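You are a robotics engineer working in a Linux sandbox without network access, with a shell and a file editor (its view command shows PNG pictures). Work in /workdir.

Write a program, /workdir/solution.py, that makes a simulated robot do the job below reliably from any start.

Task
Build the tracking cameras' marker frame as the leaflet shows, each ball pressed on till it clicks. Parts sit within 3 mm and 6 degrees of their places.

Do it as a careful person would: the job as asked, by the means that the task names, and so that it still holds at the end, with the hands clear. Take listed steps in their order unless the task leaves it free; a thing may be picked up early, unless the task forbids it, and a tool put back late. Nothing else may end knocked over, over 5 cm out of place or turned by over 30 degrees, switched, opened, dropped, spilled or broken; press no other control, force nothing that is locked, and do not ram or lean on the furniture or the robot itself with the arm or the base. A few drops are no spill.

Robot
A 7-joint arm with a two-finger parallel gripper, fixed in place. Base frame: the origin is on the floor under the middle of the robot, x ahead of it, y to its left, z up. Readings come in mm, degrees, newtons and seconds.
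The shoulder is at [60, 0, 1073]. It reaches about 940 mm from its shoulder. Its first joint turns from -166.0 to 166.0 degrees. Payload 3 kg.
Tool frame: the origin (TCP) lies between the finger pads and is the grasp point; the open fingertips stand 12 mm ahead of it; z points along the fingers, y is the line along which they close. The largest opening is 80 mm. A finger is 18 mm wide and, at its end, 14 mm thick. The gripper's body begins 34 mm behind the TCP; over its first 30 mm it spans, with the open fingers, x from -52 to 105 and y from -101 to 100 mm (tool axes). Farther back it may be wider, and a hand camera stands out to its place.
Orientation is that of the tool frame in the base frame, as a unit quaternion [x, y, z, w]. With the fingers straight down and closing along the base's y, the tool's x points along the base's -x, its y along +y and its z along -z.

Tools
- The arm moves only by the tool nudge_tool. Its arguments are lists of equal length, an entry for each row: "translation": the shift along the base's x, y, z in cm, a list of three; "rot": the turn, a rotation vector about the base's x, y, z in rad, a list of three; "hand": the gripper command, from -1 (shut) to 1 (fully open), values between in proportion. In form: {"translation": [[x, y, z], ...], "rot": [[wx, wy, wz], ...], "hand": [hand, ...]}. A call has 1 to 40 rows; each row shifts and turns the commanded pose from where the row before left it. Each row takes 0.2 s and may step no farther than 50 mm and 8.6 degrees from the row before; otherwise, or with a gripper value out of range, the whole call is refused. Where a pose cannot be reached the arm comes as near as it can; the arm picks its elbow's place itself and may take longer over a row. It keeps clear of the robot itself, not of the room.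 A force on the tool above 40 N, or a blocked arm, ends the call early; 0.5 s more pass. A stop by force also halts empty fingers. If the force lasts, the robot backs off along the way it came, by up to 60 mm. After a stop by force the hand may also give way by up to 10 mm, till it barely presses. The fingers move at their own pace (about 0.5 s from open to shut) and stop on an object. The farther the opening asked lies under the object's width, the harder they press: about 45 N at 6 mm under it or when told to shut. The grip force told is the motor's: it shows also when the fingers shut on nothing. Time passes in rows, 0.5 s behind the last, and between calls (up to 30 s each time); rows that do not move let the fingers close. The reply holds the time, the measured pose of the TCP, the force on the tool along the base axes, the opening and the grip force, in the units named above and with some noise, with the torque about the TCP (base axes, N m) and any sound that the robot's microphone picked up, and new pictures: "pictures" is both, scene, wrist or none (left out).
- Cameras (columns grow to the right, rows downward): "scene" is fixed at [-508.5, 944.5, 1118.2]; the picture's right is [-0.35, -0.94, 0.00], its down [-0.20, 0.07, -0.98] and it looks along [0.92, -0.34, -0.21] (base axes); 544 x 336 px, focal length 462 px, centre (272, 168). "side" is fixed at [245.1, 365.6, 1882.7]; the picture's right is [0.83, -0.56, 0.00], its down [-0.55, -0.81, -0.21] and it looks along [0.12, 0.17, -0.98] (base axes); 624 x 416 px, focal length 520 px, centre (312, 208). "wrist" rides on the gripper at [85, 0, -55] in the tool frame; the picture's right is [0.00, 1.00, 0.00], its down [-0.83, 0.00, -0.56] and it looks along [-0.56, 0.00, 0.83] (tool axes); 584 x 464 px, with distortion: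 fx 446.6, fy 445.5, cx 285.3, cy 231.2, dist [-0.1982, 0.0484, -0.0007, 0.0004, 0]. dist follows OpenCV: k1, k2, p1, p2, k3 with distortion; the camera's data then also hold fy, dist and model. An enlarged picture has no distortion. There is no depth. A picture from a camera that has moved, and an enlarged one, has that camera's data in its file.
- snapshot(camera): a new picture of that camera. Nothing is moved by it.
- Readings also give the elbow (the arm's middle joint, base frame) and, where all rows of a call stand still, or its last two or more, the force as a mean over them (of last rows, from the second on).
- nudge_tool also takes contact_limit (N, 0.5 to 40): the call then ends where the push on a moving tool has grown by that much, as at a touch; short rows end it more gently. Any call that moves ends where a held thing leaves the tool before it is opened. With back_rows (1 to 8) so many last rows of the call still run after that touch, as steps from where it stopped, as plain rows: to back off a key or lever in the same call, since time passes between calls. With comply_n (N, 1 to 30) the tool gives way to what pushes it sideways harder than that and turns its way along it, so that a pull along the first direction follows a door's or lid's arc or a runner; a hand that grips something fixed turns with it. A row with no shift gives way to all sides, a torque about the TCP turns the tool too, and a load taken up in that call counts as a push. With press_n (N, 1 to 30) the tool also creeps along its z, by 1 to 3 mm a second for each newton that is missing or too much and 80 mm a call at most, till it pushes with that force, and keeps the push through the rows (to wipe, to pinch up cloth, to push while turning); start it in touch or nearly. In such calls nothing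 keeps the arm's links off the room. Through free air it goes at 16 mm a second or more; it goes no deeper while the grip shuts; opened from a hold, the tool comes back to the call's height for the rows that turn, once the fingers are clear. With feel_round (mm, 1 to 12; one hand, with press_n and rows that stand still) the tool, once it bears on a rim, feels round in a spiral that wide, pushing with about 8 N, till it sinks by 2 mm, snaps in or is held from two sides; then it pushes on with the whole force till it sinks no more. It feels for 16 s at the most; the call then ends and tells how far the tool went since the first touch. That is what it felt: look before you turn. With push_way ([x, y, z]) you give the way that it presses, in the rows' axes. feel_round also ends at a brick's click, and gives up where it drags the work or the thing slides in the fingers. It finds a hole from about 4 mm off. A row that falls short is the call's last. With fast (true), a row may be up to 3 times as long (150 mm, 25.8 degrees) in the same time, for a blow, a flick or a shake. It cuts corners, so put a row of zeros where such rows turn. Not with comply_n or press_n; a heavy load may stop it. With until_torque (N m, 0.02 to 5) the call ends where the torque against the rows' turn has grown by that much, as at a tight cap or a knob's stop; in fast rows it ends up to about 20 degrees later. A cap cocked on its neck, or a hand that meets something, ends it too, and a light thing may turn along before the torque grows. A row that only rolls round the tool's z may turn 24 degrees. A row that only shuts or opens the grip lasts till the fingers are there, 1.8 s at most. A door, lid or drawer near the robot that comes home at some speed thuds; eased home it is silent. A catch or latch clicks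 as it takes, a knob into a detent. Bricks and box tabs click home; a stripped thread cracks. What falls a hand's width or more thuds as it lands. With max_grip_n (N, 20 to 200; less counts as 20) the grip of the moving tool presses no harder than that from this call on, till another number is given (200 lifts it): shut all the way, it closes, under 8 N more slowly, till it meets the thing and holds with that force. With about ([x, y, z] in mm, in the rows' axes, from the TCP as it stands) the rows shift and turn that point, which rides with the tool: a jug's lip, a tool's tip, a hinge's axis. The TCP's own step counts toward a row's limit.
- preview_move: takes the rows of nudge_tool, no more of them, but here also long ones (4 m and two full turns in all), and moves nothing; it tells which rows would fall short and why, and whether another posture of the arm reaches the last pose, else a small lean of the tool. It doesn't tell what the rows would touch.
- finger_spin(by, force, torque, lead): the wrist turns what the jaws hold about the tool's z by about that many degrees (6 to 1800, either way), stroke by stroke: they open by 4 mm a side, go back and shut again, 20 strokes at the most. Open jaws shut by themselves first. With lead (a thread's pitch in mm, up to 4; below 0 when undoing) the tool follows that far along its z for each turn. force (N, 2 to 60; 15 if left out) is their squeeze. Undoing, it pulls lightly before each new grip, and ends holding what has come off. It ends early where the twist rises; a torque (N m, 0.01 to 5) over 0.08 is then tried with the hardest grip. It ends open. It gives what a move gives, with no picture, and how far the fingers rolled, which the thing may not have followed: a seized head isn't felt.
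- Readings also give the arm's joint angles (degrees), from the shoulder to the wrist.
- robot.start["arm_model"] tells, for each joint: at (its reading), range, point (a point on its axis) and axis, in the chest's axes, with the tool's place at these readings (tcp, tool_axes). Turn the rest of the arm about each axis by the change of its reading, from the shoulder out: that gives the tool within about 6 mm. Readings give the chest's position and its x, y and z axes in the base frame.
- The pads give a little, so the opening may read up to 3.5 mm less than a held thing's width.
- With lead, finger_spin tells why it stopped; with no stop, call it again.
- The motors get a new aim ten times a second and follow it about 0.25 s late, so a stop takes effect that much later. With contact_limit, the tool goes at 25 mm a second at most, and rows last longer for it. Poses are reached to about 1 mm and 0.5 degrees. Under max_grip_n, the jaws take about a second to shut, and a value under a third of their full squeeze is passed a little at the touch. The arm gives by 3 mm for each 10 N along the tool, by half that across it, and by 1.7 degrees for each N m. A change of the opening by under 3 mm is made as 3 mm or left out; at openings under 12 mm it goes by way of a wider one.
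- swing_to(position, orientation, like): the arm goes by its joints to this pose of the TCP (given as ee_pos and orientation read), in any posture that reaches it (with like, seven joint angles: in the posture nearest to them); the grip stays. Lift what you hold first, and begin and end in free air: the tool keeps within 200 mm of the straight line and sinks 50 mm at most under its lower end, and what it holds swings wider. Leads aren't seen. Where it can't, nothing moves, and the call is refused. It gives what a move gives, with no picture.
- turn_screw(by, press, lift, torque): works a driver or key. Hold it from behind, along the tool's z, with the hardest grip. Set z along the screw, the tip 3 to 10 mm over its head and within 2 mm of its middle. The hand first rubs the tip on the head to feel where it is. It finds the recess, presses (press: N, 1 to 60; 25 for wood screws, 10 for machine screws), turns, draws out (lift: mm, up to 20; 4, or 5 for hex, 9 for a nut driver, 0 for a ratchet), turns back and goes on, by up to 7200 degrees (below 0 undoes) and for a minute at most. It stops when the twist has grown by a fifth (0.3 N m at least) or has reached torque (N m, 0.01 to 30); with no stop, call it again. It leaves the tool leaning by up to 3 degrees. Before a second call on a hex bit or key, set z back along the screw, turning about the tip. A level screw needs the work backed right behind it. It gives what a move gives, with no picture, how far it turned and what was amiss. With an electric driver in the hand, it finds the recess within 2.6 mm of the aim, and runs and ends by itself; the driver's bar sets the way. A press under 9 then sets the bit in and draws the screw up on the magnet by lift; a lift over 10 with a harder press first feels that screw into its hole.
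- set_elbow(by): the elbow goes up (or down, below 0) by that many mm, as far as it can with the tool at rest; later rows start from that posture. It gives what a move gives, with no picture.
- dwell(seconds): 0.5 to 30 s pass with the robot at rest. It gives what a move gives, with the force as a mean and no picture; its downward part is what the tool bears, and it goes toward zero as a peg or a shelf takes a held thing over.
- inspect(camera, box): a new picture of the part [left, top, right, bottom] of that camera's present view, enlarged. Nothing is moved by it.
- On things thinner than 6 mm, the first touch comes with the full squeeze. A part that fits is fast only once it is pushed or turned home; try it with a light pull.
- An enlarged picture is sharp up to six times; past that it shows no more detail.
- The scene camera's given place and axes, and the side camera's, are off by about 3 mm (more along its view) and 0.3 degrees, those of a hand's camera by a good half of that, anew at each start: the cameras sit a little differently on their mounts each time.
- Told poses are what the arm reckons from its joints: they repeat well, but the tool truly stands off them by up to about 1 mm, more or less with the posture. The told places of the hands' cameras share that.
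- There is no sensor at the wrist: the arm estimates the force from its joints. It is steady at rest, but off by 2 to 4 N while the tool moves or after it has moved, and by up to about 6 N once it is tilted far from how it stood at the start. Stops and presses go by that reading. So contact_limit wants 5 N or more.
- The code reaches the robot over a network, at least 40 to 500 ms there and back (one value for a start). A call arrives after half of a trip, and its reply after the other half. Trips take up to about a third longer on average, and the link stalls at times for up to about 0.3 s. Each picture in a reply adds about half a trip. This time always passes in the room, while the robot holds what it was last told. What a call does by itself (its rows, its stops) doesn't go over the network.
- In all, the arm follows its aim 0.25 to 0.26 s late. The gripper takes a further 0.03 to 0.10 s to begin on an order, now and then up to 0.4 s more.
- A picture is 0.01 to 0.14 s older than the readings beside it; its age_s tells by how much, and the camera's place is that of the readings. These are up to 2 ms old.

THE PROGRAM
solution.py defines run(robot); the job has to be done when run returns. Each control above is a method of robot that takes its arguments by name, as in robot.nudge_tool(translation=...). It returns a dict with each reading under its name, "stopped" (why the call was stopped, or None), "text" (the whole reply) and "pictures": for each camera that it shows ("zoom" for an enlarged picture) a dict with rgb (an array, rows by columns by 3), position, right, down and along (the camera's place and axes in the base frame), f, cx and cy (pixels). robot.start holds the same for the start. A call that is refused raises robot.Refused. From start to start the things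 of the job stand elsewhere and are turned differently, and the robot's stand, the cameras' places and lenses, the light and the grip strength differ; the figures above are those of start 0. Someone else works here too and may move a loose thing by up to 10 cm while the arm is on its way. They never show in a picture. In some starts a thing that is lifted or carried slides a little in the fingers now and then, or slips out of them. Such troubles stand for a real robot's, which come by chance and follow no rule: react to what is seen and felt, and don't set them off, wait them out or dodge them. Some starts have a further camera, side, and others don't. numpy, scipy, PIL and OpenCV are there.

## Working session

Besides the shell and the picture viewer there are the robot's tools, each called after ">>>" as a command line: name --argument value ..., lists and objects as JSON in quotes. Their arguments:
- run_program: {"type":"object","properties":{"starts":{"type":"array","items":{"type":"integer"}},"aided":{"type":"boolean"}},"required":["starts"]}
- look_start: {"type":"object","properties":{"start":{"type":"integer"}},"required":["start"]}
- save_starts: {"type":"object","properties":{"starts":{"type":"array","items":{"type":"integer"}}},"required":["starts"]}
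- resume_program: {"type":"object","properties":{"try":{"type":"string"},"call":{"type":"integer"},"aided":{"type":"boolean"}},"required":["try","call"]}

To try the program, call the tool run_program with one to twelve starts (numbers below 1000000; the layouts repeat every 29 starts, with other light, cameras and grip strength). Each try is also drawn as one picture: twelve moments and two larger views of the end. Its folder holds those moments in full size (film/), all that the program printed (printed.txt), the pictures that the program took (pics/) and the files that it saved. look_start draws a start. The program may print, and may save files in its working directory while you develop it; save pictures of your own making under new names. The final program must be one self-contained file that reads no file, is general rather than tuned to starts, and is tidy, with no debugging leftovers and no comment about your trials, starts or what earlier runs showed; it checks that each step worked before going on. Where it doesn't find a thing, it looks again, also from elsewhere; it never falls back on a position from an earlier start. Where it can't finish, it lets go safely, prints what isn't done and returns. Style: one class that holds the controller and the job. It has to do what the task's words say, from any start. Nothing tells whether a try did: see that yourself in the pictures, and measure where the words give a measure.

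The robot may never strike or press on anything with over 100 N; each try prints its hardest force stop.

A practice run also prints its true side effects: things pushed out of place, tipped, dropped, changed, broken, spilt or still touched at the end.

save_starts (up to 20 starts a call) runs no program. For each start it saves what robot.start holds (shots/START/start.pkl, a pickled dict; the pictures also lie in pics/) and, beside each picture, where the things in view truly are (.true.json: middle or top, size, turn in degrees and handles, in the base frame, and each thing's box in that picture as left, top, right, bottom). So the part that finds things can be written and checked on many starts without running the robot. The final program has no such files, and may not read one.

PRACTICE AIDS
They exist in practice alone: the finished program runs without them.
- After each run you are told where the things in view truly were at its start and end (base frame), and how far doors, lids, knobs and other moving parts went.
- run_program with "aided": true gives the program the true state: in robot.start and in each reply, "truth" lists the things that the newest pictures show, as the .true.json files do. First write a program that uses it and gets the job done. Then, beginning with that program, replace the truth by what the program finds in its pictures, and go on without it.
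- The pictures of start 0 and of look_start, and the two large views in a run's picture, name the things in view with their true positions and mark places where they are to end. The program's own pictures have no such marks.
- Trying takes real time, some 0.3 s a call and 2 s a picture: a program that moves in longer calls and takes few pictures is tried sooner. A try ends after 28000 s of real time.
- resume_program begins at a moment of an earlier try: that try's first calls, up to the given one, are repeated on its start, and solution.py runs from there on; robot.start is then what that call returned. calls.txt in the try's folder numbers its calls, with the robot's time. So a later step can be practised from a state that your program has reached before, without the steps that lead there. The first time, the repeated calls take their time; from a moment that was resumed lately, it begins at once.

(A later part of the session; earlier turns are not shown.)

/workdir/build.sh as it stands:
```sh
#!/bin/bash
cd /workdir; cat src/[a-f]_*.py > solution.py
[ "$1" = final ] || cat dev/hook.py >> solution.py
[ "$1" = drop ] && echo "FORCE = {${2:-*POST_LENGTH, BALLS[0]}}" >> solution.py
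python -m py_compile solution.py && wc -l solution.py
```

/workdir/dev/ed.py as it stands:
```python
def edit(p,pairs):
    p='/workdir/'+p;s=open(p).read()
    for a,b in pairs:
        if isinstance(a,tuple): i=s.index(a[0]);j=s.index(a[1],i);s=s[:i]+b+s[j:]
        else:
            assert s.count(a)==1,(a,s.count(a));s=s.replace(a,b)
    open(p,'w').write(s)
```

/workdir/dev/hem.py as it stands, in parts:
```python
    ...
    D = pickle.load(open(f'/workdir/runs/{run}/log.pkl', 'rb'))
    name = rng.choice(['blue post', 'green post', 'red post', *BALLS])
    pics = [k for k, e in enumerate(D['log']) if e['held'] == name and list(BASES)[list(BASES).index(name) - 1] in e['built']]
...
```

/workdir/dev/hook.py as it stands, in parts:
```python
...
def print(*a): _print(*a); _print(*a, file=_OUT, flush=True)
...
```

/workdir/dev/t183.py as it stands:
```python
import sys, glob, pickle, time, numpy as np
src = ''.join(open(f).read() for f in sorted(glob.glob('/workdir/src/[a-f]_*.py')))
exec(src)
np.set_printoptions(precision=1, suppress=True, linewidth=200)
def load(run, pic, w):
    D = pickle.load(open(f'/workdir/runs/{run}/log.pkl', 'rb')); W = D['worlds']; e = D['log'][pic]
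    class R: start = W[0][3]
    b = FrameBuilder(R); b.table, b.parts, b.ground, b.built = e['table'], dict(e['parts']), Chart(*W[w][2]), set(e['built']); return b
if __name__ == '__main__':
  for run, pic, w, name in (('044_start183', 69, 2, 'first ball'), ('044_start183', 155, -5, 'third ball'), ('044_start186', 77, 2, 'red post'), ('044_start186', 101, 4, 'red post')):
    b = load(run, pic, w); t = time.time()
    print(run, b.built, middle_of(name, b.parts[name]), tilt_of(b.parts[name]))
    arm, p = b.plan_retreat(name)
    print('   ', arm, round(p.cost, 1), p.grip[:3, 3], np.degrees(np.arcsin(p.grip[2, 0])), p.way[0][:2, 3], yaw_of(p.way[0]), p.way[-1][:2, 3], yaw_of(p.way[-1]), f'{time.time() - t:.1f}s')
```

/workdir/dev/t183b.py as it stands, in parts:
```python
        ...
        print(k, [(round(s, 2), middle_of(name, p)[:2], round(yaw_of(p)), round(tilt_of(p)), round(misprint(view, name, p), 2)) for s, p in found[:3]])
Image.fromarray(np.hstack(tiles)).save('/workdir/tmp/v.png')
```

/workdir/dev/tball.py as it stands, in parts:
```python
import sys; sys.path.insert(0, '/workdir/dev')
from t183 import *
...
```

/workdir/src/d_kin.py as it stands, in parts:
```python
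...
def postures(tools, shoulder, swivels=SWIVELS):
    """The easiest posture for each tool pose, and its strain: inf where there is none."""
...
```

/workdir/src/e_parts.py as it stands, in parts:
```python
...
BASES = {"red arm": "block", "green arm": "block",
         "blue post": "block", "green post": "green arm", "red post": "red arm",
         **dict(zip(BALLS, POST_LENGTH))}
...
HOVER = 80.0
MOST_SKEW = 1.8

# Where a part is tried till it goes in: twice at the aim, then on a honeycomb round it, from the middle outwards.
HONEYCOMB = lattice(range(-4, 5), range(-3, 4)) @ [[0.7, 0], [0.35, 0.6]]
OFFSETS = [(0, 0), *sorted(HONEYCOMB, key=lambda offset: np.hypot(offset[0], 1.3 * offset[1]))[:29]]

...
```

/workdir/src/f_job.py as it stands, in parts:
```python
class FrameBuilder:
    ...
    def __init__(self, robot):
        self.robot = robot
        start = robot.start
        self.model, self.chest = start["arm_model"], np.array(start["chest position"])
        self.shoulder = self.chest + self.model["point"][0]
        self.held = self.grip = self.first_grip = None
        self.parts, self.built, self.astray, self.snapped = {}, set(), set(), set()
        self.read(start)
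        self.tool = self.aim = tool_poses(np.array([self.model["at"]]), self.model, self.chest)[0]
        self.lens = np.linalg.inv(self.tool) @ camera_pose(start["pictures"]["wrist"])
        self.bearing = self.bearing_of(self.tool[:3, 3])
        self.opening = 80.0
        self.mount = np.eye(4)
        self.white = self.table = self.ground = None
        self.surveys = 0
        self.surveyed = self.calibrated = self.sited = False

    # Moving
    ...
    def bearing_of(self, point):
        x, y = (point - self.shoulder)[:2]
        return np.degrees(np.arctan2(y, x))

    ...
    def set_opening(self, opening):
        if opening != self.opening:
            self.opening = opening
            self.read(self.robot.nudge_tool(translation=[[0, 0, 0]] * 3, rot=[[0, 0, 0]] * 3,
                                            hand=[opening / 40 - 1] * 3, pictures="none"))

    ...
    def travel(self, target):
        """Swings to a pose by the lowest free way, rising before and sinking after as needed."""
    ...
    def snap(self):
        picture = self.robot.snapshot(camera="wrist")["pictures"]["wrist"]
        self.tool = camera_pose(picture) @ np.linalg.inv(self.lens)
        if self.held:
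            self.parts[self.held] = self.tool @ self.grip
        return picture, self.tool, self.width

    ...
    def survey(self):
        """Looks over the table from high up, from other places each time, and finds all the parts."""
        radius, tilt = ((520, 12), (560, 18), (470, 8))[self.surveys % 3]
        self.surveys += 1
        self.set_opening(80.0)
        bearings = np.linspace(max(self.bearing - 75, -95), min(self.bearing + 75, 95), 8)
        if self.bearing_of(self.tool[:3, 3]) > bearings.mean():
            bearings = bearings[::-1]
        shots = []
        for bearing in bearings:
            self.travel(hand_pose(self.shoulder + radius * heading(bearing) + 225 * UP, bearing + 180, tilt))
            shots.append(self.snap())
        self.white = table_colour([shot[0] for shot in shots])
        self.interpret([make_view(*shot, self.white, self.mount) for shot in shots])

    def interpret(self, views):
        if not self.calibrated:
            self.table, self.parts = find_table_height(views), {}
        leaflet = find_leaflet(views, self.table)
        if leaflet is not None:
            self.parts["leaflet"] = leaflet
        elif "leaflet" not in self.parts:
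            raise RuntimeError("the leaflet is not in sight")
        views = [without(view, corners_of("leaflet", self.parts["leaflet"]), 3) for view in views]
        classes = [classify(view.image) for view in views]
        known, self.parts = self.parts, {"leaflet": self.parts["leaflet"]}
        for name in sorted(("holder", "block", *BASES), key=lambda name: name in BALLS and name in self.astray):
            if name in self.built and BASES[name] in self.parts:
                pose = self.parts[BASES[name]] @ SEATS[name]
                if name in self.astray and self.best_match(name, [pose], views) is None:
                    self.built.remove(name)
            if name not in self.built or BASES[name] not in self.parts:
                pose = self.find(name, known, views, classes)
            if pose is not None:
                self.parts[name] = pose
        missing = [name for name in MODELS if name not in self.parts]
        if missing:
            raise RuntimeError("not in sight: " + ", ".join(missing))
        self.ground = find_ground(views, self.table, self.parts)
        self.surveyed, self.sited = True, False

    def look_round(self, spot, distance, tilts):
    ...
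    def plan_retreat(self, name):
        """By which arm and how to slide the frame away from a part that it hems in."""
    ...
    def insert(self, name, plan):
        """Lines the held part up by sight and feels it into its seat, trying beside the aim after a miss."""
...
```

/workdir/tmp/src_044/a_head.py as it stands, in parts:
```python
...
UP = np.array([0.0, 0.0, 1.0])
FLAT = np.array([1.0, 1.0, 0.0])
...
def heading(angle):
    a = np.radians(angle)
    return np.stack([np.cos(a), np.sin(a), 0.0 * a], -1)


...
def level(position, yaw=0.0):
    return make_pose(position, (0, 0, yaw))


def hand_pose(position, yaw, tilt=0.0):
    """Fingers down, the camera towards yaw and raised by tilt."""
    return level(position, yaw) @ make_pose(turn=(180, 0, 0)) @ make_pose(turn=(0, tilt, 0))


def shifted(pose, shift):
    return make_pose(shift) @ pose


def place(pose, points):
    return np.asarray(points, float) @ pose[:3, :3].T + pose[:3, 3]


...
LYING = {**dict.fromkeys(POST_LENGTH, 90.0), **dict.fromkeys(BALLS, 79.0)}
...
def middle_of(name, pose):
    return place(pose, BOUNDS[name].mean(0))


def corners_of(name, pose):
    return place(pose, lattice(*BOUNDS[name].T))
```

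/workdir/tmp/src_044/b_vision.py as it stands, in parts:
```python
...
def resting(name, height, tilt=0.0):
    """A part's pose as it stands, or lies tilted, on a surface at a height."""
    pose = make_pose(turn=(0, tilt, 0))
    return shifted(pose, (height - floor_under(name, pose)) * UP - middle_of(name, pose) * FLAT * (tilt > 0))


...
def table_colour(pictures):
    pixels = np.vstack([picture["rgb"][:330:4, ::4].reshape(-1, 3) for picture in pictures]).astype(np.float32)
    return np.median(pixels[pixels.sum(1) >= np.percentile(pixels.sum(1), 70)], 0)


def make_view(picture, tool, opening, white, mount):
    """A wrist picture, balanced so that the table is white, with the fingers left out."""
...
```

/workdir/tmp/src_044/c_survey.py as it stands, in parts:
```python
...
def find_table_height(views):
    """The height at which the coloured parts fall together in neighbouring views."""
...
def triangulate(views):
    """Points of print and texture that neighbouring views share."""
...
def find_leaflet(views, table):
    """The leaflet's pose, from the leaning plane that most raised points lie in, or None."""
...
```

```bash
cd /workdir; cat > dev/hemv.py <<'E'
import sys; sys.path.insert(0, '/workdir/dev')
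from t183 import *
def case(run, name, xy, yaw, tilt=None):
    D = pickle.load(open(f'/workdir/runs/{run}/log.pkl', 'rb'))
    pics = [k for k, e in enumerate(D['log']) if e['held'] == name and list(BASES)[list(BASES).index(name) - 1] in e['built']]
    b = load(run, pics[-1], -1); spot = place(b.parts['block'], [*xy, 0])
    pose = level(spot, yaw) @ resting(name, 0, tilt or LYING[name]); b.parts[name] = shifted(pose, (spot - middle_of(name, pose)) * FLAT)
    return b
def draw(b, extra=()):
    g = b.ground; img = np.dstack([np.where(g.cells > 0, 230, 120).astype(np.uint8)] * 3)
    img = cv2.resize(img, None, fx=3, fy=3, interpolation=cv2.INTER_NEAREST)
    for n, p in [*b.parts.items(), *extra]:
        c = {'red': (0, 0, 255), 'green': (0, 160, 0), 'blue': (255, 0, 0), 'holder': (0, 140, 200), 'leaflet': (200, 0, 200)}.get(n.split()[0], (0, 0, 0))
        cv2.polylines(img, [cv2.convexHull((corners_of(n, p)[:, :2] - g.origin).astype(np.int32))], True, c, 2)
    cv2.circle(img, tuple(map(int, b.shoulder[:2] - g.origin)), 750, (0, 200, 200), 1)
    c = b.parts['block'][:2, 3] - g.origin
    return cv2.getRectSubPix(img, (640, 640), (float(c[0] + 60), float(c[1])))[::-1]
if __name__ == '__main__':
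    tiles = []
    for run, name, xy, yaw in (('044_start209', 'red post', (24.8, 158.8), 57), ('044_start209', 'red post', (29.3, 143.9), -115), ('043_start170', 'green post', (-33.5, -55.4), 139), ('044_start181', 'third ball', (168.3, 187.6), -89)):
        b = case(run, name, xy, yaw); arm, p = b.plan_retreat(name)
        print(run, arm, p.cost, p.way[0][:2, 3], p.way[-1][:2, 3], b.parts['block'][:2, 3])
        tiles.append(draw(b, [(arm, p.way[-1])]))
    cv2.imwrite('/workdir/tmp/v.png', np.vstack([np.hstack(tiles[:2]), np.hstack(tiles[2:])]))
E
python dev/hemv.py
```

```text
044_start209 green arm inf [751.1 253.2] [745.  298.4] [733.3 238.5]
044_start209 green arm inf [751.1 253.2] [745.  278.4] [733.3 238.5]
043_start170 green arm inf [570.8 516.1] [490.8 576.1] [587.2 533.8]
044_start181 green arm inf [356.5 625.5] [464.5 546.1] [362.2 603.2]
```

View /workdir/tmp/v.png

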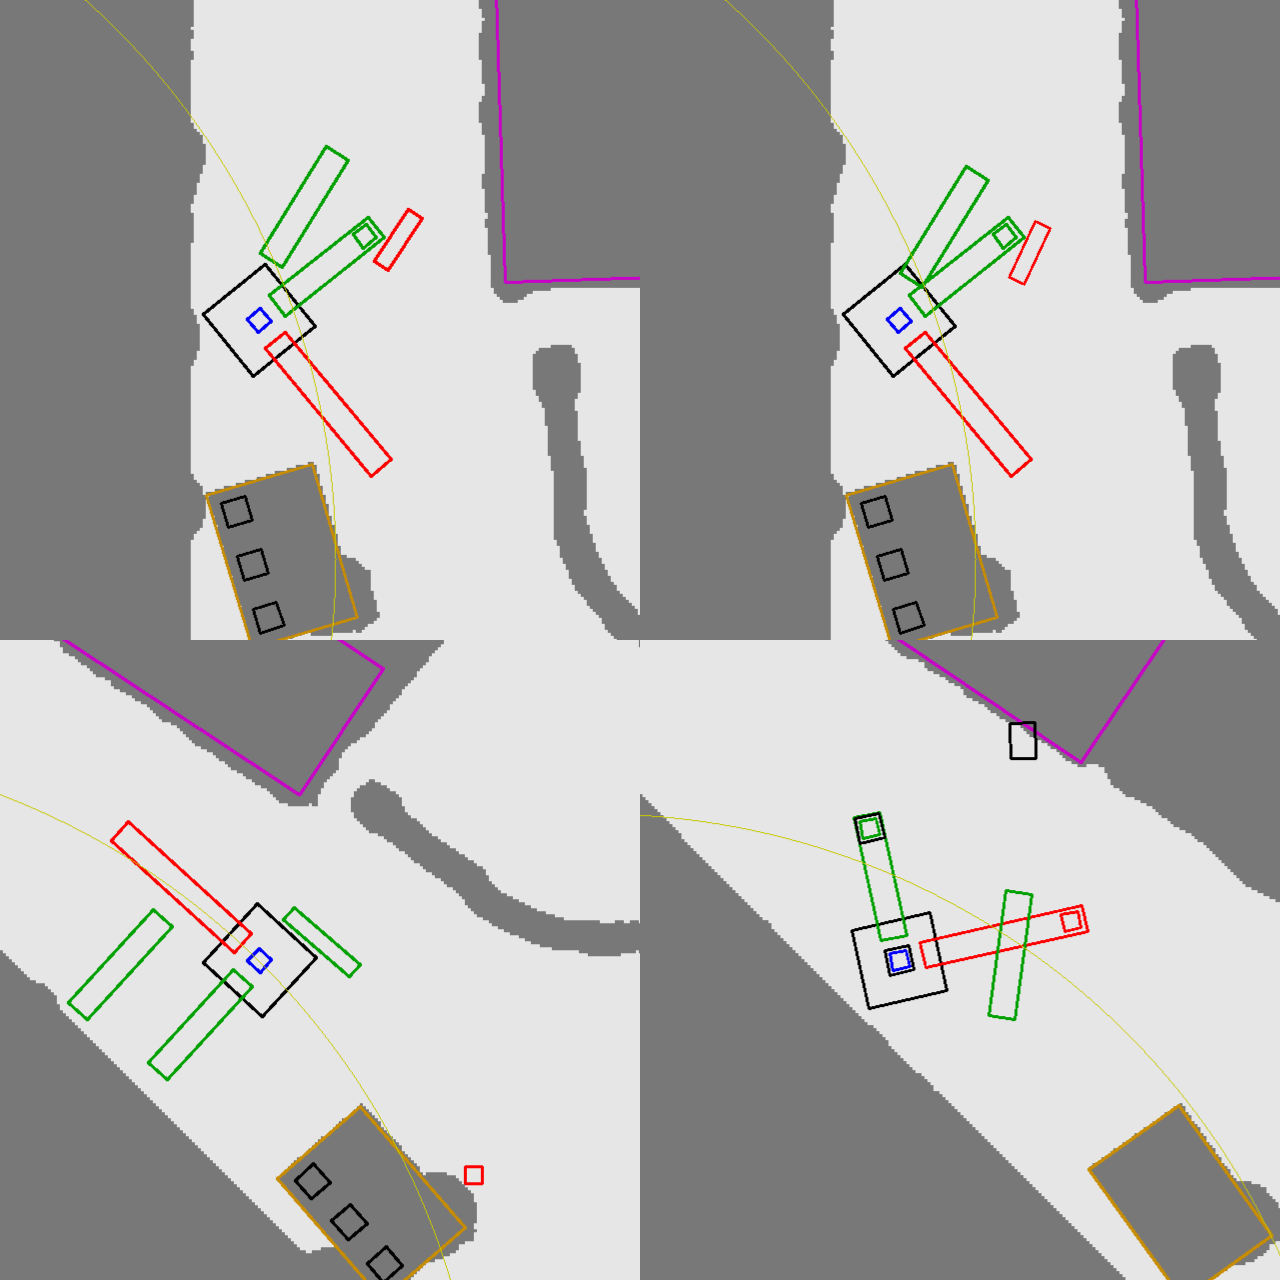

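```bash
cd /workdir/dev; python resume.py 044_start186 66 "red post" 2
```

```text
1996 solution.py
```

>>> resume_program --try "044_start186" --call 323

```text
start 186: the program ran to its end; ended at 1024 s after 301 calls; force stops 0; side effects: none; picture: runs/046_start186/film.png
truly, at the start (base frame, mm): corner block middle [500.0, 427.0, 784.0], turned -162.0 degrees; red arm middle [356.0, 613.0, 784.0], turned -128.0 degrees; green arm middle [253.0, 754.0, 784.0], turned 91.0 degrees; green post middle [713.0, 438.0, 823.0], turned -64.0 degrees; blue post middle [737.0, 388.0, 838.0], turned -64.0 degrees; red post middle [479.0, 608.0, 805.0], turned -117.0 degrees; marker ball middle [708.0, 312.0, 811.0], turned -64.0 degrees; marker ball middle [683.0, 362.0, 811.0], turned -64.0 degrees; marker ball middle [659.0, 411.0, 811.0], turned -64.0 degrees
truly, at the end (base frame, mm): corner block middle [384.0, 512.0, 784.0], turned -47.0 degrees; red arm middle [458.0, 432.0, 784.0], turned -47.0 degrees; green arm middle [448.0, 571.0, 784.0], turned 43.0 degrees; green post middle [484.0, 604.0, 821.0], turned -94.0 degrees; blue post middle [385.0, 512.0, 836.0], turned -62.0 degrees; red post middle [505.0, 382.0, 809.0], turned -133.0 degrees; marker ball middle [385.0, 512.0, 904.0], turned -62.0 degrees; marker ball middle [484.0, 604.0, 874.0], turned -47.0 degrees; marker ball middle [505.0, 382.0, 849.0], turned -62.0 degrees; charging plug middle [595.0, 718.0, 778.0], turned 141.0 degrees; marker holder middle [710.0, 375.0, 788.0], turned -64.0 degrees
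The frame is built.
cpu 80
```

```bash
cd /workdir; grep -l "leaflet is not" runs/*/printed.txt; head -8 runs/044_start238/trace.txt | cut -c1-200; cat > dev/tleaf.py <<'E'
import sys; sys.path.insert(0, '/workdir/dev')
from t183 import *
from PIL import Image
import os
def views_of(run, k0):
    L = pickle.load(open(f'/workdir/runs/{run}/log.pkl', 'rb'))['log']
    f = sorted(glob.glob(f'/workdir/runs/{run}/pics/*wrist.png'), key=lambda p: int(os.path.basename(p).split('_')[0])); off = len(f) - len(L)
    pics = [dict(L[k]['picture'], rgb=np.array(Image.open(f[k + off]).convert('RGB'))) for k in range(k0, k0 + 8)]
    white = table_colour(pics)
    return [make_view(p, L[k]['tool'], L[k]['width'], white, L[k]['mount']) for p, k in zip(pics, range(k0, k0 + 8))]
if __name__ == '__main__':
    rows = []
    for k0 in (0, 8, 16):
        V = views_of('044_start238', k0); t = find_table_height(V); P = triangulate(V); P = P[(P[:, 2] > t + 32) & (P[:, 2] < t + 290)]
        p = find_leaflet(V, t); print(k0, t, len(P), None if p is None else p[:3, 3])
        rows.append(np.hstack([cv2.resize(np.clip(v.image * 200, 0, 255).astype(np.uint8), None, fx=0.3, fy=0.3) for v in V]))
    Image.fromarray(np.vstack(rows)).save('/workdir/tmp/v.png')
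E
python dev/tleaf.py
```

```text
runs/044_start238/printed.txt
Setback: the leaflet is not in sight.
Setback: the leaflet is not in sight.
[64 p24] SURVEY cpu 19.8 table 778.3 ll973,490,0 hh757,5,0 bb753,327,0 ra776,612,0 ga875,364,0 bp786,14,6 gp771,67,6 rp852,145,0 fb713,50,22 sb728,-3,22 tb744,-55,22
[113 p30] CALIB table 774.97 sup 0.94 mount [-0.08 -2.18  0.79] [0.02 0.01 0.01]
[135 p38] SURVEY cpu 4.7 table 775.0 ll972,486,0 hh756,4,0 bb753,326,0 ra777,611,0 ga875,364,0 bp785,13,6 gp770,66,6 rp851,146,0 fb712,48,22 sb728,-4,22 tb743,-56,22
[135 p38] SITE () () cost 27.9 cpu 28.9 grip [25.46 25.46 15.  ] tilt 0 [752.76 325.62] 94 -> [832.76 225.62] 124
[135 p38] DRAG green arm
[135 p38] TAKE ('green arm',) () cost 2.7 cpu 0.0 grip [63.01  0.24 33.6 ] tilt 35 [875.05 364.19] -73 -> [813.75 415.59] -73
0 776.2118619014676 75 None
8 770.9535451709004 36 None
16 778.3042641953086 87 [973.2 489.5 778.3]
```

View /workdir/tmp/v.png

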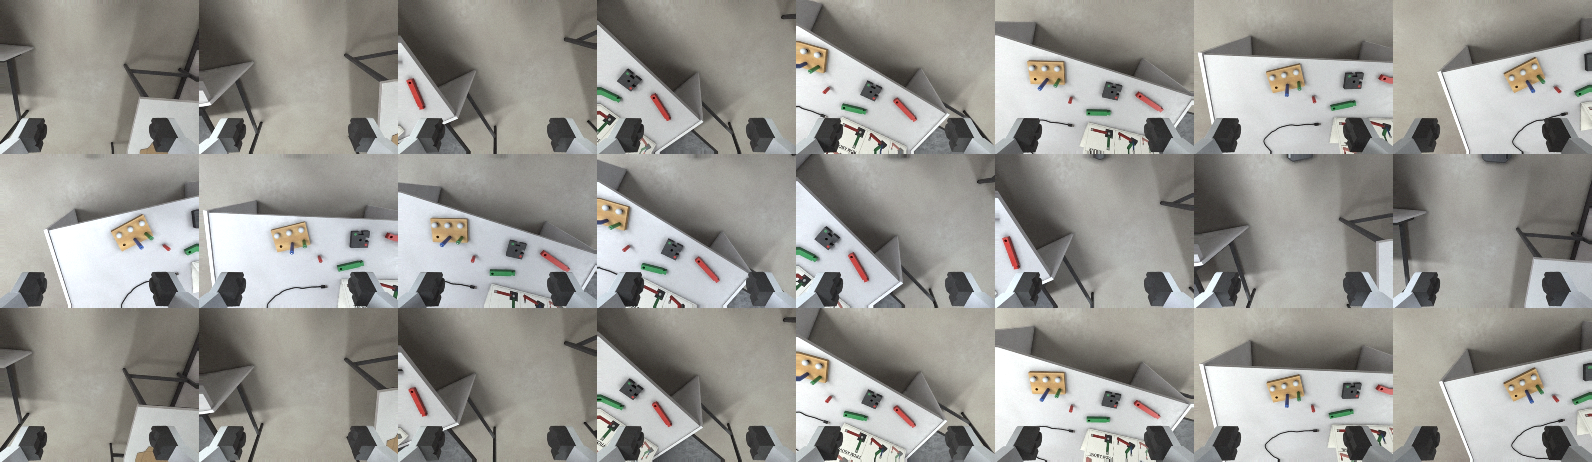

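```bash
cd /workdir; cat > dev/tsv.py <<'E'
import sys; sys.path.insert(0, '/workdir/dev')
from t183 import *
b = load('044_start238', 30, 0)
for r, t in ((520, 12), (560, 18), (470, 8), (540, 4), (550, 6), (530, 5), (560, 8), (570, 8), (520, 0), (540, 0), (580, 10)):
    T = hand_pose(b.shoulder + r * heading(20) + 225 * UP, 200, t); j, s = postures(T, b.shoulder)
    C = T @ b.lens; look = C[:3, 3] + C[:3, 2] * (775 - C[2, 3]) / C[2, 2]
    print(r, t, j.round(), s.round(2), round(np.linalg.norm((look - b.shoulder)[:2])))
E
python dev/tsv.py
```

```text
520 12 [[ 20.   5.  -0.  77.  -0. 110.   0.]] [0.] 692
560 18 [[ 20.  22.  -0.  52.  -0. 124.   0.]] [0.6] 672
470 8 [[ 20.  -8.  -0.  93.  -0. 103.   0.]] [0.] 685
540 4 [[ 20.   2.  -0.  81.  -0. 100.   0.]] [0.] 800
550 6 [[ 20.   6.  -0.  76.  -0. 104.   0.]] [0.] 787
530 5 [[ 20.   1.  -0.  83.  -0. 101.   0.]] [0.] 778
560 8 [[ 20.  10.   0.  70.  -0. 108.   0.]] [0.] 775
570 8 [[ 20.  13.   0.  67.  -0. 109.   0.]] [0.] 785
520 0 [[20. -5.  0. 91.  0. 94.  0.]] [0.] 829
540 0 [[20. -1.  0. 86.  0. 95.  0.]] [0.] 849
580 10 [[ 20.  18.   0.  59.  -0. 113.   0.]] [0.2] 773
```

```bash
cd /workdir; python - <<'E'
import sys
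sys.path.insert(0,'dev'); from ed import edit
edit('src/f_job.py',[('''        """Looks over the table from high up, from other places each time, and finds all the parts."""
        radius, tilt = ((520, 12), (560, 18), (470, 8))[self.surveys % 3]
        self.surveys += 1
        self.set_opening(80.0)
        bearings = np.linspace(max(self.bearing - 75, -95), min(self.bearing + 75, 95), 8)
        if self.bearing_of(self.tool[:3, 3]) > bearings.mean():
            bearings = bearings[::-1]
        shots = []
        for bearing in bearings:
            self.travel(hand_pose(self.shoulder + radius * heading(bearing) + 225 * UP, bearing + 180, tilt))
            shots.append(self.snap())
        self.white = table_colour([shot[0] for shot in shots])
        self.interpret([make_view(*shot, self.white, self.mount) for shot in shots])
''','''        """Finds all the parts from high up, from other places each time, and after a miss farther out as well."""
        sweeps = [SWEEPS[self.surveys % len(SWEEPS)]] + [FAR_SWEEP] * self.missed
        self.surveys, self.missed = self.surveys + 1, True
        self.set_opening(80.0)
        bearings = np.linspace(max(self.bearing - 75, -95), min(self.bearing + 75, 95), 8)
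        shots = []
        for radius, tilt in sweeps:
            for bearing in bearings[::-1] if self.bearing_of(self.tool[:3, 3]) > bearings.mean() else bearings:
                self.travel(hand_pose(self.shoulder + radius * heading(bearing) + 225 * UP, bearing + 180, tilt))
                shots.append(self.snap())
        self.white = table_colour([shot[0] for shot in shots])
        self.interpret([make_view(*shot, self.white, self.mount) for shot in shots])
'''),
('''        self.surveyed, self.sited = True, False
''','''        self.surveyed, self.missed, self.sited = True, False, False
'''),
('''        self.surveyed = self.calibrated = self.sited = False
''','''        self.surveyed = self.missed = self.calibrated = self.sited = False
''')])
edit('src/e_parts.py',[('''MOST_SKEW = 1.8
''','''MOST_SKEW = 1.8
# How far out the hand goes, and how far it tilts, to look over the table.
SWEEPS = ((520, 12), (560, 18), (470, 8))
FAR_SWEEP = (550, 5)
''')])
E
./build.sh; awk 'length>120' src/*.py
```

```text
1998 solution.py
```

>>> run_program --starts '[238,191,192,193,194,195,196,197,198,199,200,201]'

```text
start 238: the program ran to its end; ended at 1578 s after 780 calls; force stops 0; side effects: none; picture: runs/047_start238/film.png
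truly, at the start (base frame, mm): corner block middle [753.0, 325.0, 784.0], turned 95.0 degrees; red arm middle [753.0, 530.0, 784.0], turned -107.0 degrees; green arm middle [894.0, 303.0, 784.0], turned -73.0 degrees; green post middle [769.0, 65.0, 823.0], turned -73.0 degrees; blue post middle [785.0, 12.0, 838.0], turned -73.0 degrees; red post middle [851.0, 144.0, 805.0], turned 56.0 degrees; marker ball middle [743.0, -57.0, 811.0], turned -73.0 degrees; marker ball middle [728.0, -5.0, 811.0], turned -73.0 degrees; marker ball middle [712.0, 48.0, 811.0], turned -73.0 degrees
truly, at the end (base frame, mm): corner block middle [812.0, 236.0, 784.0], turned 120.0 degrees; red arm middle [758.0, 328.0, 784.0], turned 120.0 degrees; green arm middle [737.0, 193.0, 784.0], turned -150.0 degrees; green post middle [695.0, 168.0, 821.0], turned -74.0 degrees; blue post middle [812.0, 236.0, 836.0], turned -60.0 degrees; red post middle [724.0, 388.0, 809.0], turned 42.0 degrees; marker ball middle [695.0, 168.0, 874.0], turned -74.0 degrees; marker ball middle [724.0, 388.0, 849.0], turned -75.0 degrees; marker ball middle [812.0, 236.0, 904.0], turned -15.0 degrees; marker holder middle [756.0, 4.0, 788.0], turned -73.0 degrees; charging plug middle [1028.0, 187.0, 778.0], turned 96.0 degrees; leaflet middle [1068.0, 484.0, 907.0], turned -89.0 degrees
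Setback: the red arm is not where it was.
Setback: the fingers did not get down to the green arm.
Setback: the red arm has left the fingers.
The frame is built.
cpu 408

start 191: the program ran to its end; ended at 568 s after 400 calls; force stops 0; side effects: none; picture: runs/047_start191/film.png
truly, at the start (base frame, mm): corner block middle [485.0, 531.0, 784.0], turned -81.0 degrees; red arm middle [191.0, 707.0, 784.0], turned -169.0 degrees; green arm middle [410.0, 646.0, 784.0], turned 141.0 degrees; green post middle [630.0, 305.0, 823.0], turned -59.0 degrees; blue post middle [659.0, 258.0, 838.0], turned -59.0 degrees; red post middle [609.0, 566.0, 805.0], turned -47.0 degrees; marker ball middle [635.0, 180.0, 811.0], turned -59.0 degrees; marker ball middle [607.0, 227.0, 811.0], turned -59.0 degrees; marker ball middle [579.0, 275.0, 811.0], turned -59.0 degrees
truly, at the end (base frame, mm): corner block middle [404.0, 472.0, 784.0], turned 6.0 degrees; red arm middle [511.0, 483.0, 784.0], turned 6.0 degrees; green arm middle [395.0, 559.0, 784.0], turned 96.0 degrees; green post middle [390.0, 607.0, 821.0], turned -54.0 degrees; blue post middle [405.0, 472.0, 836.0], turned -54.0 degrees; red post middle [579.0, 490.0, 809.0], turned 35.0 degrees; marker ball middle [579.0, 490.0, 849.0], turned -70.0 degrees; marker ball middle [405.0, 472.0, 904.0], turned -70.0 degrees; marker ball middle [390.0, 607.0, 874.0], turned -84.0 degrees; charging plug middle [595.0, 647.0, 778.0], turned 141.0 degrees; leaflet middle [444.0, 867.0, 907.0], turned -53.0 degrees; marker holder middle [633.0, 243.0, 788.0], turned -59.0 degrees
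The frame is built.
cpu 97

start 192: the program ran to its end; ended at 725 s after 447 calls; force stops 0; side effects: none; picture: runs/047_start192/film.png
truly, at the start (base frame, mm): corner block middle [419.0, 571.0, 784.0], turned 119.0 degrees; red arm middle [309.0, 726.0, 784.0], turned -67.0 degrees; green arm middle [261.0, 626.0, 784.0], turned -42.0 degrees; green post middle [545.0, 491.0, 823.0], turned -50.0 degrees; blue post middle [580.0, 448.0, 838.0], turned -50.0 degrees; red post middle [429.0, 313.0, 805.0], turned -120.0 degrees; marker ball middle [570.0, 368.0, 811.0], turned -50.0 degrees; marker ball middle [534.0, 410.0, 811.0], turned -50.0 degrees; marker ball middle [499.0, 452.0, 811.0], turned -50.0 degrees; marker holder middle [557.0, 429.0, 788.0], turned -50.0 degrees
truly, at the end (base frame, mm): corner block middle [419.0, 568.0, 784.0], turned 132.0 degrees; red arm middle [348.0, 647.0, 784.0], turned 132.0 degrees; green arm middle [354.0, 509.0, 784.0], turned -138.0 degrees; green post middle [317.0, 476.0, 821.0], turned -48.0 degrees; blue post middle [419.0, 567.0, 836.0], turned -48.0 degrees; red post middle [301.0, 697.0, 809.0], turned -93.0 degrees; marker ball middle [419.0, 567.0, 904.0], turned -63.0 degrees; marker ball middle [301.0, 697.0, 849.0], turned -33.0 degrees; marker ball middle [317.0, 476.0, 874.0], turned -48.0 degrees; charging plug middle [524.0, 647.0, 778.0], turned 141.0 degrees; marker holder middle [557.0, 429.0, 788.0], turned -50.0 degrees; leaflet middle [386.0, 910.0, 907.0], turned -50.0 degrees
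The frame is built.
cpu 94

start 193: the program ran to its end; ended at 731 s after 547 calls; force stops 0; side effects: none; picture: runs/047_start193/film.png
truly, at the start (base frame, mm): corner block middle [247.0, 740.0, 784.0], turned 79.0 degrees; red arm middle [419.0, 541.0, 784.0], turned 36.0 degrees; green arm middle [350.0, 631.0, 784.0], turned 25.0 degrees; green post middle [600.0, 409.0, 823.0], turned -22.0 degrees; blue post middle [651.0, 389.0, 838.0], turned -22.0 degrees; red post middle [606.0, 614.0, 805.0], turned 110.0 degrees; marker ball middle [680.0, 313.0, 811.0], turned -22.0 degrees; marker ball middle [629.0, 333.0, 811.0], turned -22.0 degrees; marker ball middle [578.0, 354.0, 811.0], turned -22.0 degrees
truly, at the end (base frame, mm): corner block middle [329.0, 720.0, 784.0], turned 167.0 degrees; red arm middle [224.0, 742.0, 784.0], turned 169.0 degrees; green arm middle [310.0, 635.0, 784.0], turned -102.0 degrees; green post middle [299.0, 587.0, 821.0], turned -27.0 degrees; blue post middle [328.0, 721.0, 836.0], turned -28.0 degrees; red post middle [156.0, 756.0, 809.0], turned 38.0 degrees; marker ball middle [328.0, 721.0, 904.0], turned -13.0 degrees; marker ball middle [156.0, 756.0, 849.0], turned -57.0 degrees; marker ball middle [299.0, 587.0, 874.0], turned -27.0 degrees; leaflet middle [456.0, 875.0, 907.0], turned -54.0 degrees
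The frame is built.
cpu 70

start 194: the program ran to its end; ended at 770 s after 495 calls; force stops 0; side effects: none; picture: runs/047_start194/film.png
truly, at the start (base frame, mm): corner block middle [343.0, 591.0, 784.0], turned 52.0 degrees; red arm middle [104.0, 724.0, 784.0], turned 104.0 degrees; green arm middle [276.0, 777.0, 784.0], turned 126.0 degrees; green post middle [583.0, 475.0, 823.0], turned -22.0 degrees; blue post middle [634.0, 454.0, 838.0], turned -22.0 degrees; red post middle [455.0, 624.0, 805.0], turned 180.0 degrees; marker ball middle [663.0, 378.0, 811.0], turned -22.0 degrees; marker ball middle [612.0, 399.0, 811.0], turned -22.0 degrees; marker ball middle [561.0, 419.0, 811.0], turned -22.0 degrees
truly, at the end (base frame, mm): corner block middle [306.0, 548.0, 784.0], turned 13.0 degrees; red arm middle [410.0, 572.0, 784.0], turned 13.0 degrees; green arm middle [287.0, 633.0, 784.0], turned 103.0 degrees; green post middle [276.0, 680.0, 821.0], turned -17.0 degrees; blue post middle [306.0, 548.0, 836.0], turned -17.0 degrees; red post middle [477.0, 587.0, 809.0], turned -167.0 degrees; marker ball middle [477.0, 587.0, 849.0], turned -17.0 degrees; marker ball middle [276.0, 680.0, 874.0], turned -3.0 degrees; marker ball middle [306.0, 548.0, 904.0], turned 13.0 degrees; charging plug middle [524.0, 718.0, 778.0], turned 141.0 degrees; leaflet middle [331.0, 947.0, 907.0], turned -45.0 degrees; marker holder middle [623.0, 426.0, 788.0], turned -22.0 degrees
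The frame is built.
cpu 151

start 195: the program ran to its end; ended at 670 s after 438 calls; force stops 0; side effects: none; picture: runs/047_start195/film.png
truly, at the start (base frame, mm): corner block middle [378.0, 353.0, 784.0], turned -103.0 degrees; red arm middle [91.0, 702.0, 784.0], turned 96.0 degrees; green arm middle [288.0, 569.0, 784.0], turned -163.0 degrees; green post middle [624.0, 367.0, 823.0], turned -53.0 degrees; blue post middle [657.0, 323.0, 838.0], turned -53.0 degrees; red post middle [465.0, 405.0, 805.0], turned 30.0 degrees; marker ball middle [642.0, 243.0, 811.0], turned -53.0 degrees; marker ball middle [609.0, 287.0, 811.0], turned -53.0 degrees; marker ball middle [576.0, 331.0, 811.0], turned -53.0 degrees
truly, at the end (base frame, mm): corner block middle [374.0, 414.0, 784.0], turned 30.0 degrees; red arm middle [466.0, 468.0, 784.0], turned 30.0 degrees; green arm middle [330.0, 489.0, 784.0], turned 120.0 degrees; green post middle [306.0, 531.0, 821.0], turned -60.0 degrees; blue post middle [373.0, 414.0, 836.0], turned -60.0 degrees; red post middle [525.0, 502.0, 809.0], turned 31.0 degrees; marker ball middle [525.0, 502.0, 849.0], turned -60.0 degrees; marker ball middle [306.0, 531.0, 874.0], turned -45.0 degrees; marker ball middle [373.0, 414.0, 904.0], turned -60.0 degrees; charging plug middle [524.0, 647.0, 778.0], turned 141.0 degrees; marker holder middle [633.0, 305.0, 788.0], turned -53.0 degrees; leaflet middle [355.0, 860.0, 907.0], turned -56.0 degrees
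Setback: the fingers did not get down to the block.
The frame is built.
cpu 130

start 196: the program ran to its end; ended at 953 s after 607 calls; force stops 0; side effects: none; picture: runs/047_start196/film.png
truly, at the start (base frame, mm): corner block middle [383.0, 493.0, 784.0], turned -177.0 degrees; red arm middle [211.0, 663.0, 784.0], turned -42.0 degrees; green arm middle [290.0, 762.0, 784.0], turned 134.0 degrees; green post middle [560.0, 405.0, 823.0], turned -67.0 degrees; blue post middle [581.0, 354.0, 838.0], turned -67.0 degrees; red post middle [638.0, 198.0, 805.0], turned 148.0 degrees; marker ball middle [548.0, 280.0, 811.0], turned -67.0 degrees; marker ball middle [526.0, 331.0, 811.0], turned -67.0 degrees; marker ball middle [505.0, 381.0, 811.0], turned -67.0 degrees; marker holder middle [554.0, 343.0, 788.0], turned -67.0 degrees
truly, at the end (base frame, mm): corner block middle [361.0, 490.0, 784.0], turned 39.0 degrees; red arm middle [445.0, 558.0, 784.0], turned 39.0 degrees; green arm middle [306.0, 558.0, 784.0], turned 129.0 degrees; green post middle [275.0, 595.0, 821.0], turned -65.0 degrees; blue post middle [361.0, 490.0, 836.0], turned -65.0 degrees; red post middle [499.0, 602.0, 809.0], turned 142.0 degrees; marker ball middle [499.0, 602.0, 849.0], turned -66.0 degrees; marker ball middle [361.0, 490.0, 904.0], turned -66.0 degrees; marker ball middle [275.0, 595.0, 874.0], turned -50.0 degrees; charging plug middle [559.0, 683.0, 778.0], turned 141.0 degrees; marker holder middle [553.0, 342.0, 788.0], turned -67.0 degrees; leaflet middle [378.0, 936.0, 907.0], turned -54.0 degrees
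Setback: the block has left the fingers.
Setback: the block is not where it was.
Setback: the block is not where it was.
The frame is built.
cpu 197

start 197: the program ran to its end; ended at 799 s after 567 calls; force stops 0; side effects: none; picture: runs/047_start197/film.png
truly, at the start (base frame, mm): corner block middle [606.0, 431.0, 784.0], turned 98.0 degrees; red arm middle [251.0, 639.0, 784.0], turned 112.0 degrees; green arm middle [324.0, 700.0, 784.0], turned -29.0 degrees; green post middle [755.0, 351.0, 823.0], turned -43.0 degrees; blue post middle [795.0, 314.0, 838.0], turned -43.0 degrees; red post middle [635.0, 247.0, 805.0], turned 73.0 degrees; marker ball middle [794.0, 232.0, 811.0], turned -43.0 degrees; marker ball middle [754.0, 270.0, 811.0], turned -43.0 degrees; marker ball middle [714.0, 308.0, 811.0], turned -43.0 degrees
truly, at the end (base frame, mm): corner block middle [451.0, 476.0, 784.0], turned 3.0 degrees; red arm middle [557.0, 482.0, 784.0], turned 3.0 degrees; green arm middle [447.0, 563.0, 784.0], turned 93.0 degrees; green post middle [444.0, 612.0, 821.0], turned -43.0 degrees; blue post middle [451.0, 477.0, 836.0], turned -42.0 degrees; red post middle [627.0, 485.0, 809.0], turned 61.0 degrees; marker ball middle [627.0, 485.0, 849.0], turned -57.0 degrees; marker ball middle [451.0, 477.0, 904.0], turned -73.0 degrees; marker ball middle [444.0, 612.0, 874.0], turned -42.0 degrees; charging plug middle [665.0, 648.0, 778.0], turned 141.0 degrees; leaflet middle [505.0, 862.0, 907.0], turned -36.0 degrees
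Setback: the block has left the fingers.
Setback: the fingers did not get down to the block.
Setback: the green arm has left the fingers.
The frame is built.
cpu 156

start 198: the program ran to its end; ended at 717 s after 442 calls; force stops 0; side effects: none; picture: runs/047_start198/film.png
truly, at the start (base frame, mm): corner block middle [346.0, 497.0, 784.0], turned -130.0 degrees; red arm middle [405.0, 571.0, 784.0], turned -38.0 degrees; green arm middle [297.0, 723.0, 784.0], turned 121.0 degrees; green post middle [619.0, 341.0, 823.0], turned -40.0 degrees; blue post middle [661.0, 306.0, 838.0], turned -40.0 degrees; red post middle [587.0, 437.0, 805.0], turned 32.0 degrees; marker ball middle [665.0, 224.0, 811.0], turned -40.0 degrees; marker ball middle [623.0, 260.0, 811.0], turned -40.0 degrees; marker ball middle [581.0, 295.0, 811.0], turned -40.0 degrees; marker holder middle [642.0, 283.0, 788.0], turned -40.0 degrees
truly, at the end (base frame, mm): corner block middle [367.0, 484.0, 784.0], turned 0.0 degrees; red arm middle [474.0, 483.0, 784.0], turned 0.0 degrees; green arm middle [367.0, 570.0, 784.0], turned 90.0 degrees; green post middle [366.0, 619.0, 821.0], turned -45.0 degrees; blue post middle [367.0, 483.0, 836.0], turned -44.0 degrees; red post middle [543.0, 483.0, 809.0], turned 47.0 degrees; marker ball middle [543.0, 483.0, 849.0], turned -45.0 degrees; marker ball middle [366.0, 619.0, 874.0], turned -15.0 degrees; marker ball middle [367.0, 483.0, 904.0], turned -14.0 degrees; charging plug middle [559.0, 683.0, 778.0], turned 141.0 degrees; marker holder middle [642.0, 283.0, 788.0], turned -40.0 degrees; leaflet middle [378.0, 932.0, 907.0], turned -46.0 degrees
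The frame is built.
cpu 100

start 199: the program ran to its end; ended at 707 s after 561 calls; force stops 0; side effects: none; picture: runs/047_start199/film.png
truly, at the start (base frame, mm): corner block middle [586.0, 493.0, 784.0], turned -178.0 degrees; red arm middle [351.0, 645.0, 784.0], turned 112.0 degrees; green arm middle [436.0, 536.0, 784.0], turned -121.0 degrees; green post middle [685.0, 352.0, 823.0], turned -49.0 degrees; blue post middle [722.0, 310.0, 838.0], turned -49.0 degrees; red post middle [800.0, 318.0, 805.0], turned -56.0 degrees; marker ball middle [712.0, 230.0, 811.0], turned -49.0 degrees; marker ball middle [676.0, 271.0, 811.0], turned -49.0 degrees; marker ball middle [640.0, 313.0, 811.0], turned -49.0 degrees; marker holder middle [699.0, 291.0, 788.0], turned -49.0 degrees
truly, at the end (base frame, mm): corner block middle [605.0, 533.0, 784.0], turned 139.0 degrees; red arm middle [524.0, 603.0, 784.0], turned 139.0 degrees; green arm middle [548.0, 468.0, 784.0], turned -131.0 degrees; green post middle [516.0, 430.0, 821.0], turned -56.0 degrees; blue post middle [605.0, 533.0, 836.0], turned -57.0 degrees; red post middle [472.0, 648.0, 809.0], turned -68.0 degrees; marker ball middle [472.0, 648.0, 849.0], turned -11.0 degrees; marker ball middle [516.0, 430.0, 874.0], turned -56.0 degrees; marker ball middle [605.0, 533.0, 904.0], turned -41.0 degrees; charging plug middle [701.0, 683.0, 778.0], turned 141.0 degrees; leaflet middle [512.0, 890.0, 907.0], turned -35.0 degrees; marker holder middle [699.0, 291.0, 788.0], turned -49.0 degrees
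Setback: the green arm is not where it was.
The frame is built.
cpu 95

start 200: the program ran to its end; ended at 624 s after 450 calls; force stops 0; side effects: none; picture: runs/047_start200/film.png
truly, at the start (base frame, mm): corner block middle [509.0, 589.0, 784.0], turned 11.0 degrees; red arm middle [292.0, 589.0, 784.0], turned -33.0 degrees; green arm middle [352.0, 754.0, 784.0], turned -27.0 degrees; green post middle [698.0, 425.0, 823.0], turned -20.0 degrees; blue post middle [749.0, 406.0, 838.0], turned -20.0 degrees; red post middle [536.0, 422.0, 805.0], turned 155.0 degrees; marker ball middle [781.0, 331.0, 811.0], turned -20.0 degrees; marker ball middle [729.0, 349.0, 811.0], turned -20.0 degrees; marker ball middle [677.0, 368.0, 811.0], turned -20.0 degrees
truly, at the end (base frame, mm): corner block middle [412.0, 505.0, 784.0], turned 0.0 degrees; red arm middle [519.0, 504.0, 784.0], turned 0.0 degrees; green arm middle [413.0, 592.0, 784.0], turned 90.0 degrees; green post middle [414.0, 641.0, 821.0], turned -31.0 degrees; blue post middle [413.0, 505.0, 836.0], turned -31.0 degrees; red post middle [588.0, 504.0, 809.0], turned 155.0 degrees; marker ball middle [588.0, 504.0, 849.0], turned -105.0 degrees; marker ball middle [414.0, 641.0, 874.0], turned 0.0 degrees; marker ball middle [413.0, 505.0, 904.0], turned 0.0 degrees; charging plug middle [630.0, 683.0, 778.0], turned 141.0 degrees; leaflet middle [469.0, 903.0, 907.0], turned -47.0 degrees; marker holder middle [739.0, 377.0, 788.0], turned -20.0 degrees
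The frame is built.
cpu 103

start 201: the program ran to its end; ended at 703 s after 413 calls; force stops 0; side effects: none; picture: runs/047_start201/film.png
truly, at the start (base frame, mm): corner block middle [450.0, 555.0, 784.0], turned -62.0 degrees; red arm middle [200.0, 765.0, 784.0], turned 9.0 degrees; green arm middle [370.0, 683.0, 784.0], turned 17.0 degrees; green post middle [583.0, 458.0, 823.0], turned -72.0 degrees; blue post middle [599.0, 405.0, 838.0], turned -72.0 degrees; red post middle [722.0, 340.0, 805.0], turned 50.0 degrees; marker ball middle [559.0, 335.0, 811.0], turned -72.0 degrees; marker ball middle [542.0, 387.0, 811.0], turned -72.0 degrees; marker ball middle [526.0, 440.0, 811.0], turned -72.0 degrees
truly, at the end (base frame, mm): corner block middle [367.0, 551.0, 784.0], turned 13.0 degrees; red arm middle [471.0, 574.0, 784.0], turned 13.0 degrees; green arm middle [348.0, 635.0, 784.0], turned 103.0 degrees; green post middle [337.0, 683.0, 821.0], turned -78.0 degrees; blue post middle [367.0, 550.0, 836.0], turned -78.0 degrees; red post middle [538.0, 589.0, 809.0], turned 70.0 degrees; marker ball middle [538.0, 589.0, 849.0], turned -67.0 degrees; marker ball middle [337.0, 683.0, 874.0], turned -77.0 degrees; marker ball middle [367.0, 550.0, 904.0], turned -77.0 degrees; charging plug middle [595.0, 718.0, 778.0], turned 141.0 degrees; marker holder middle [571.0, 397.0, 788.0], turned -72.0 degrees; leaflet middle [459.0, 945.0, 907.0], turned -50.0 degrees
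The frame is built.
cpu 83
```

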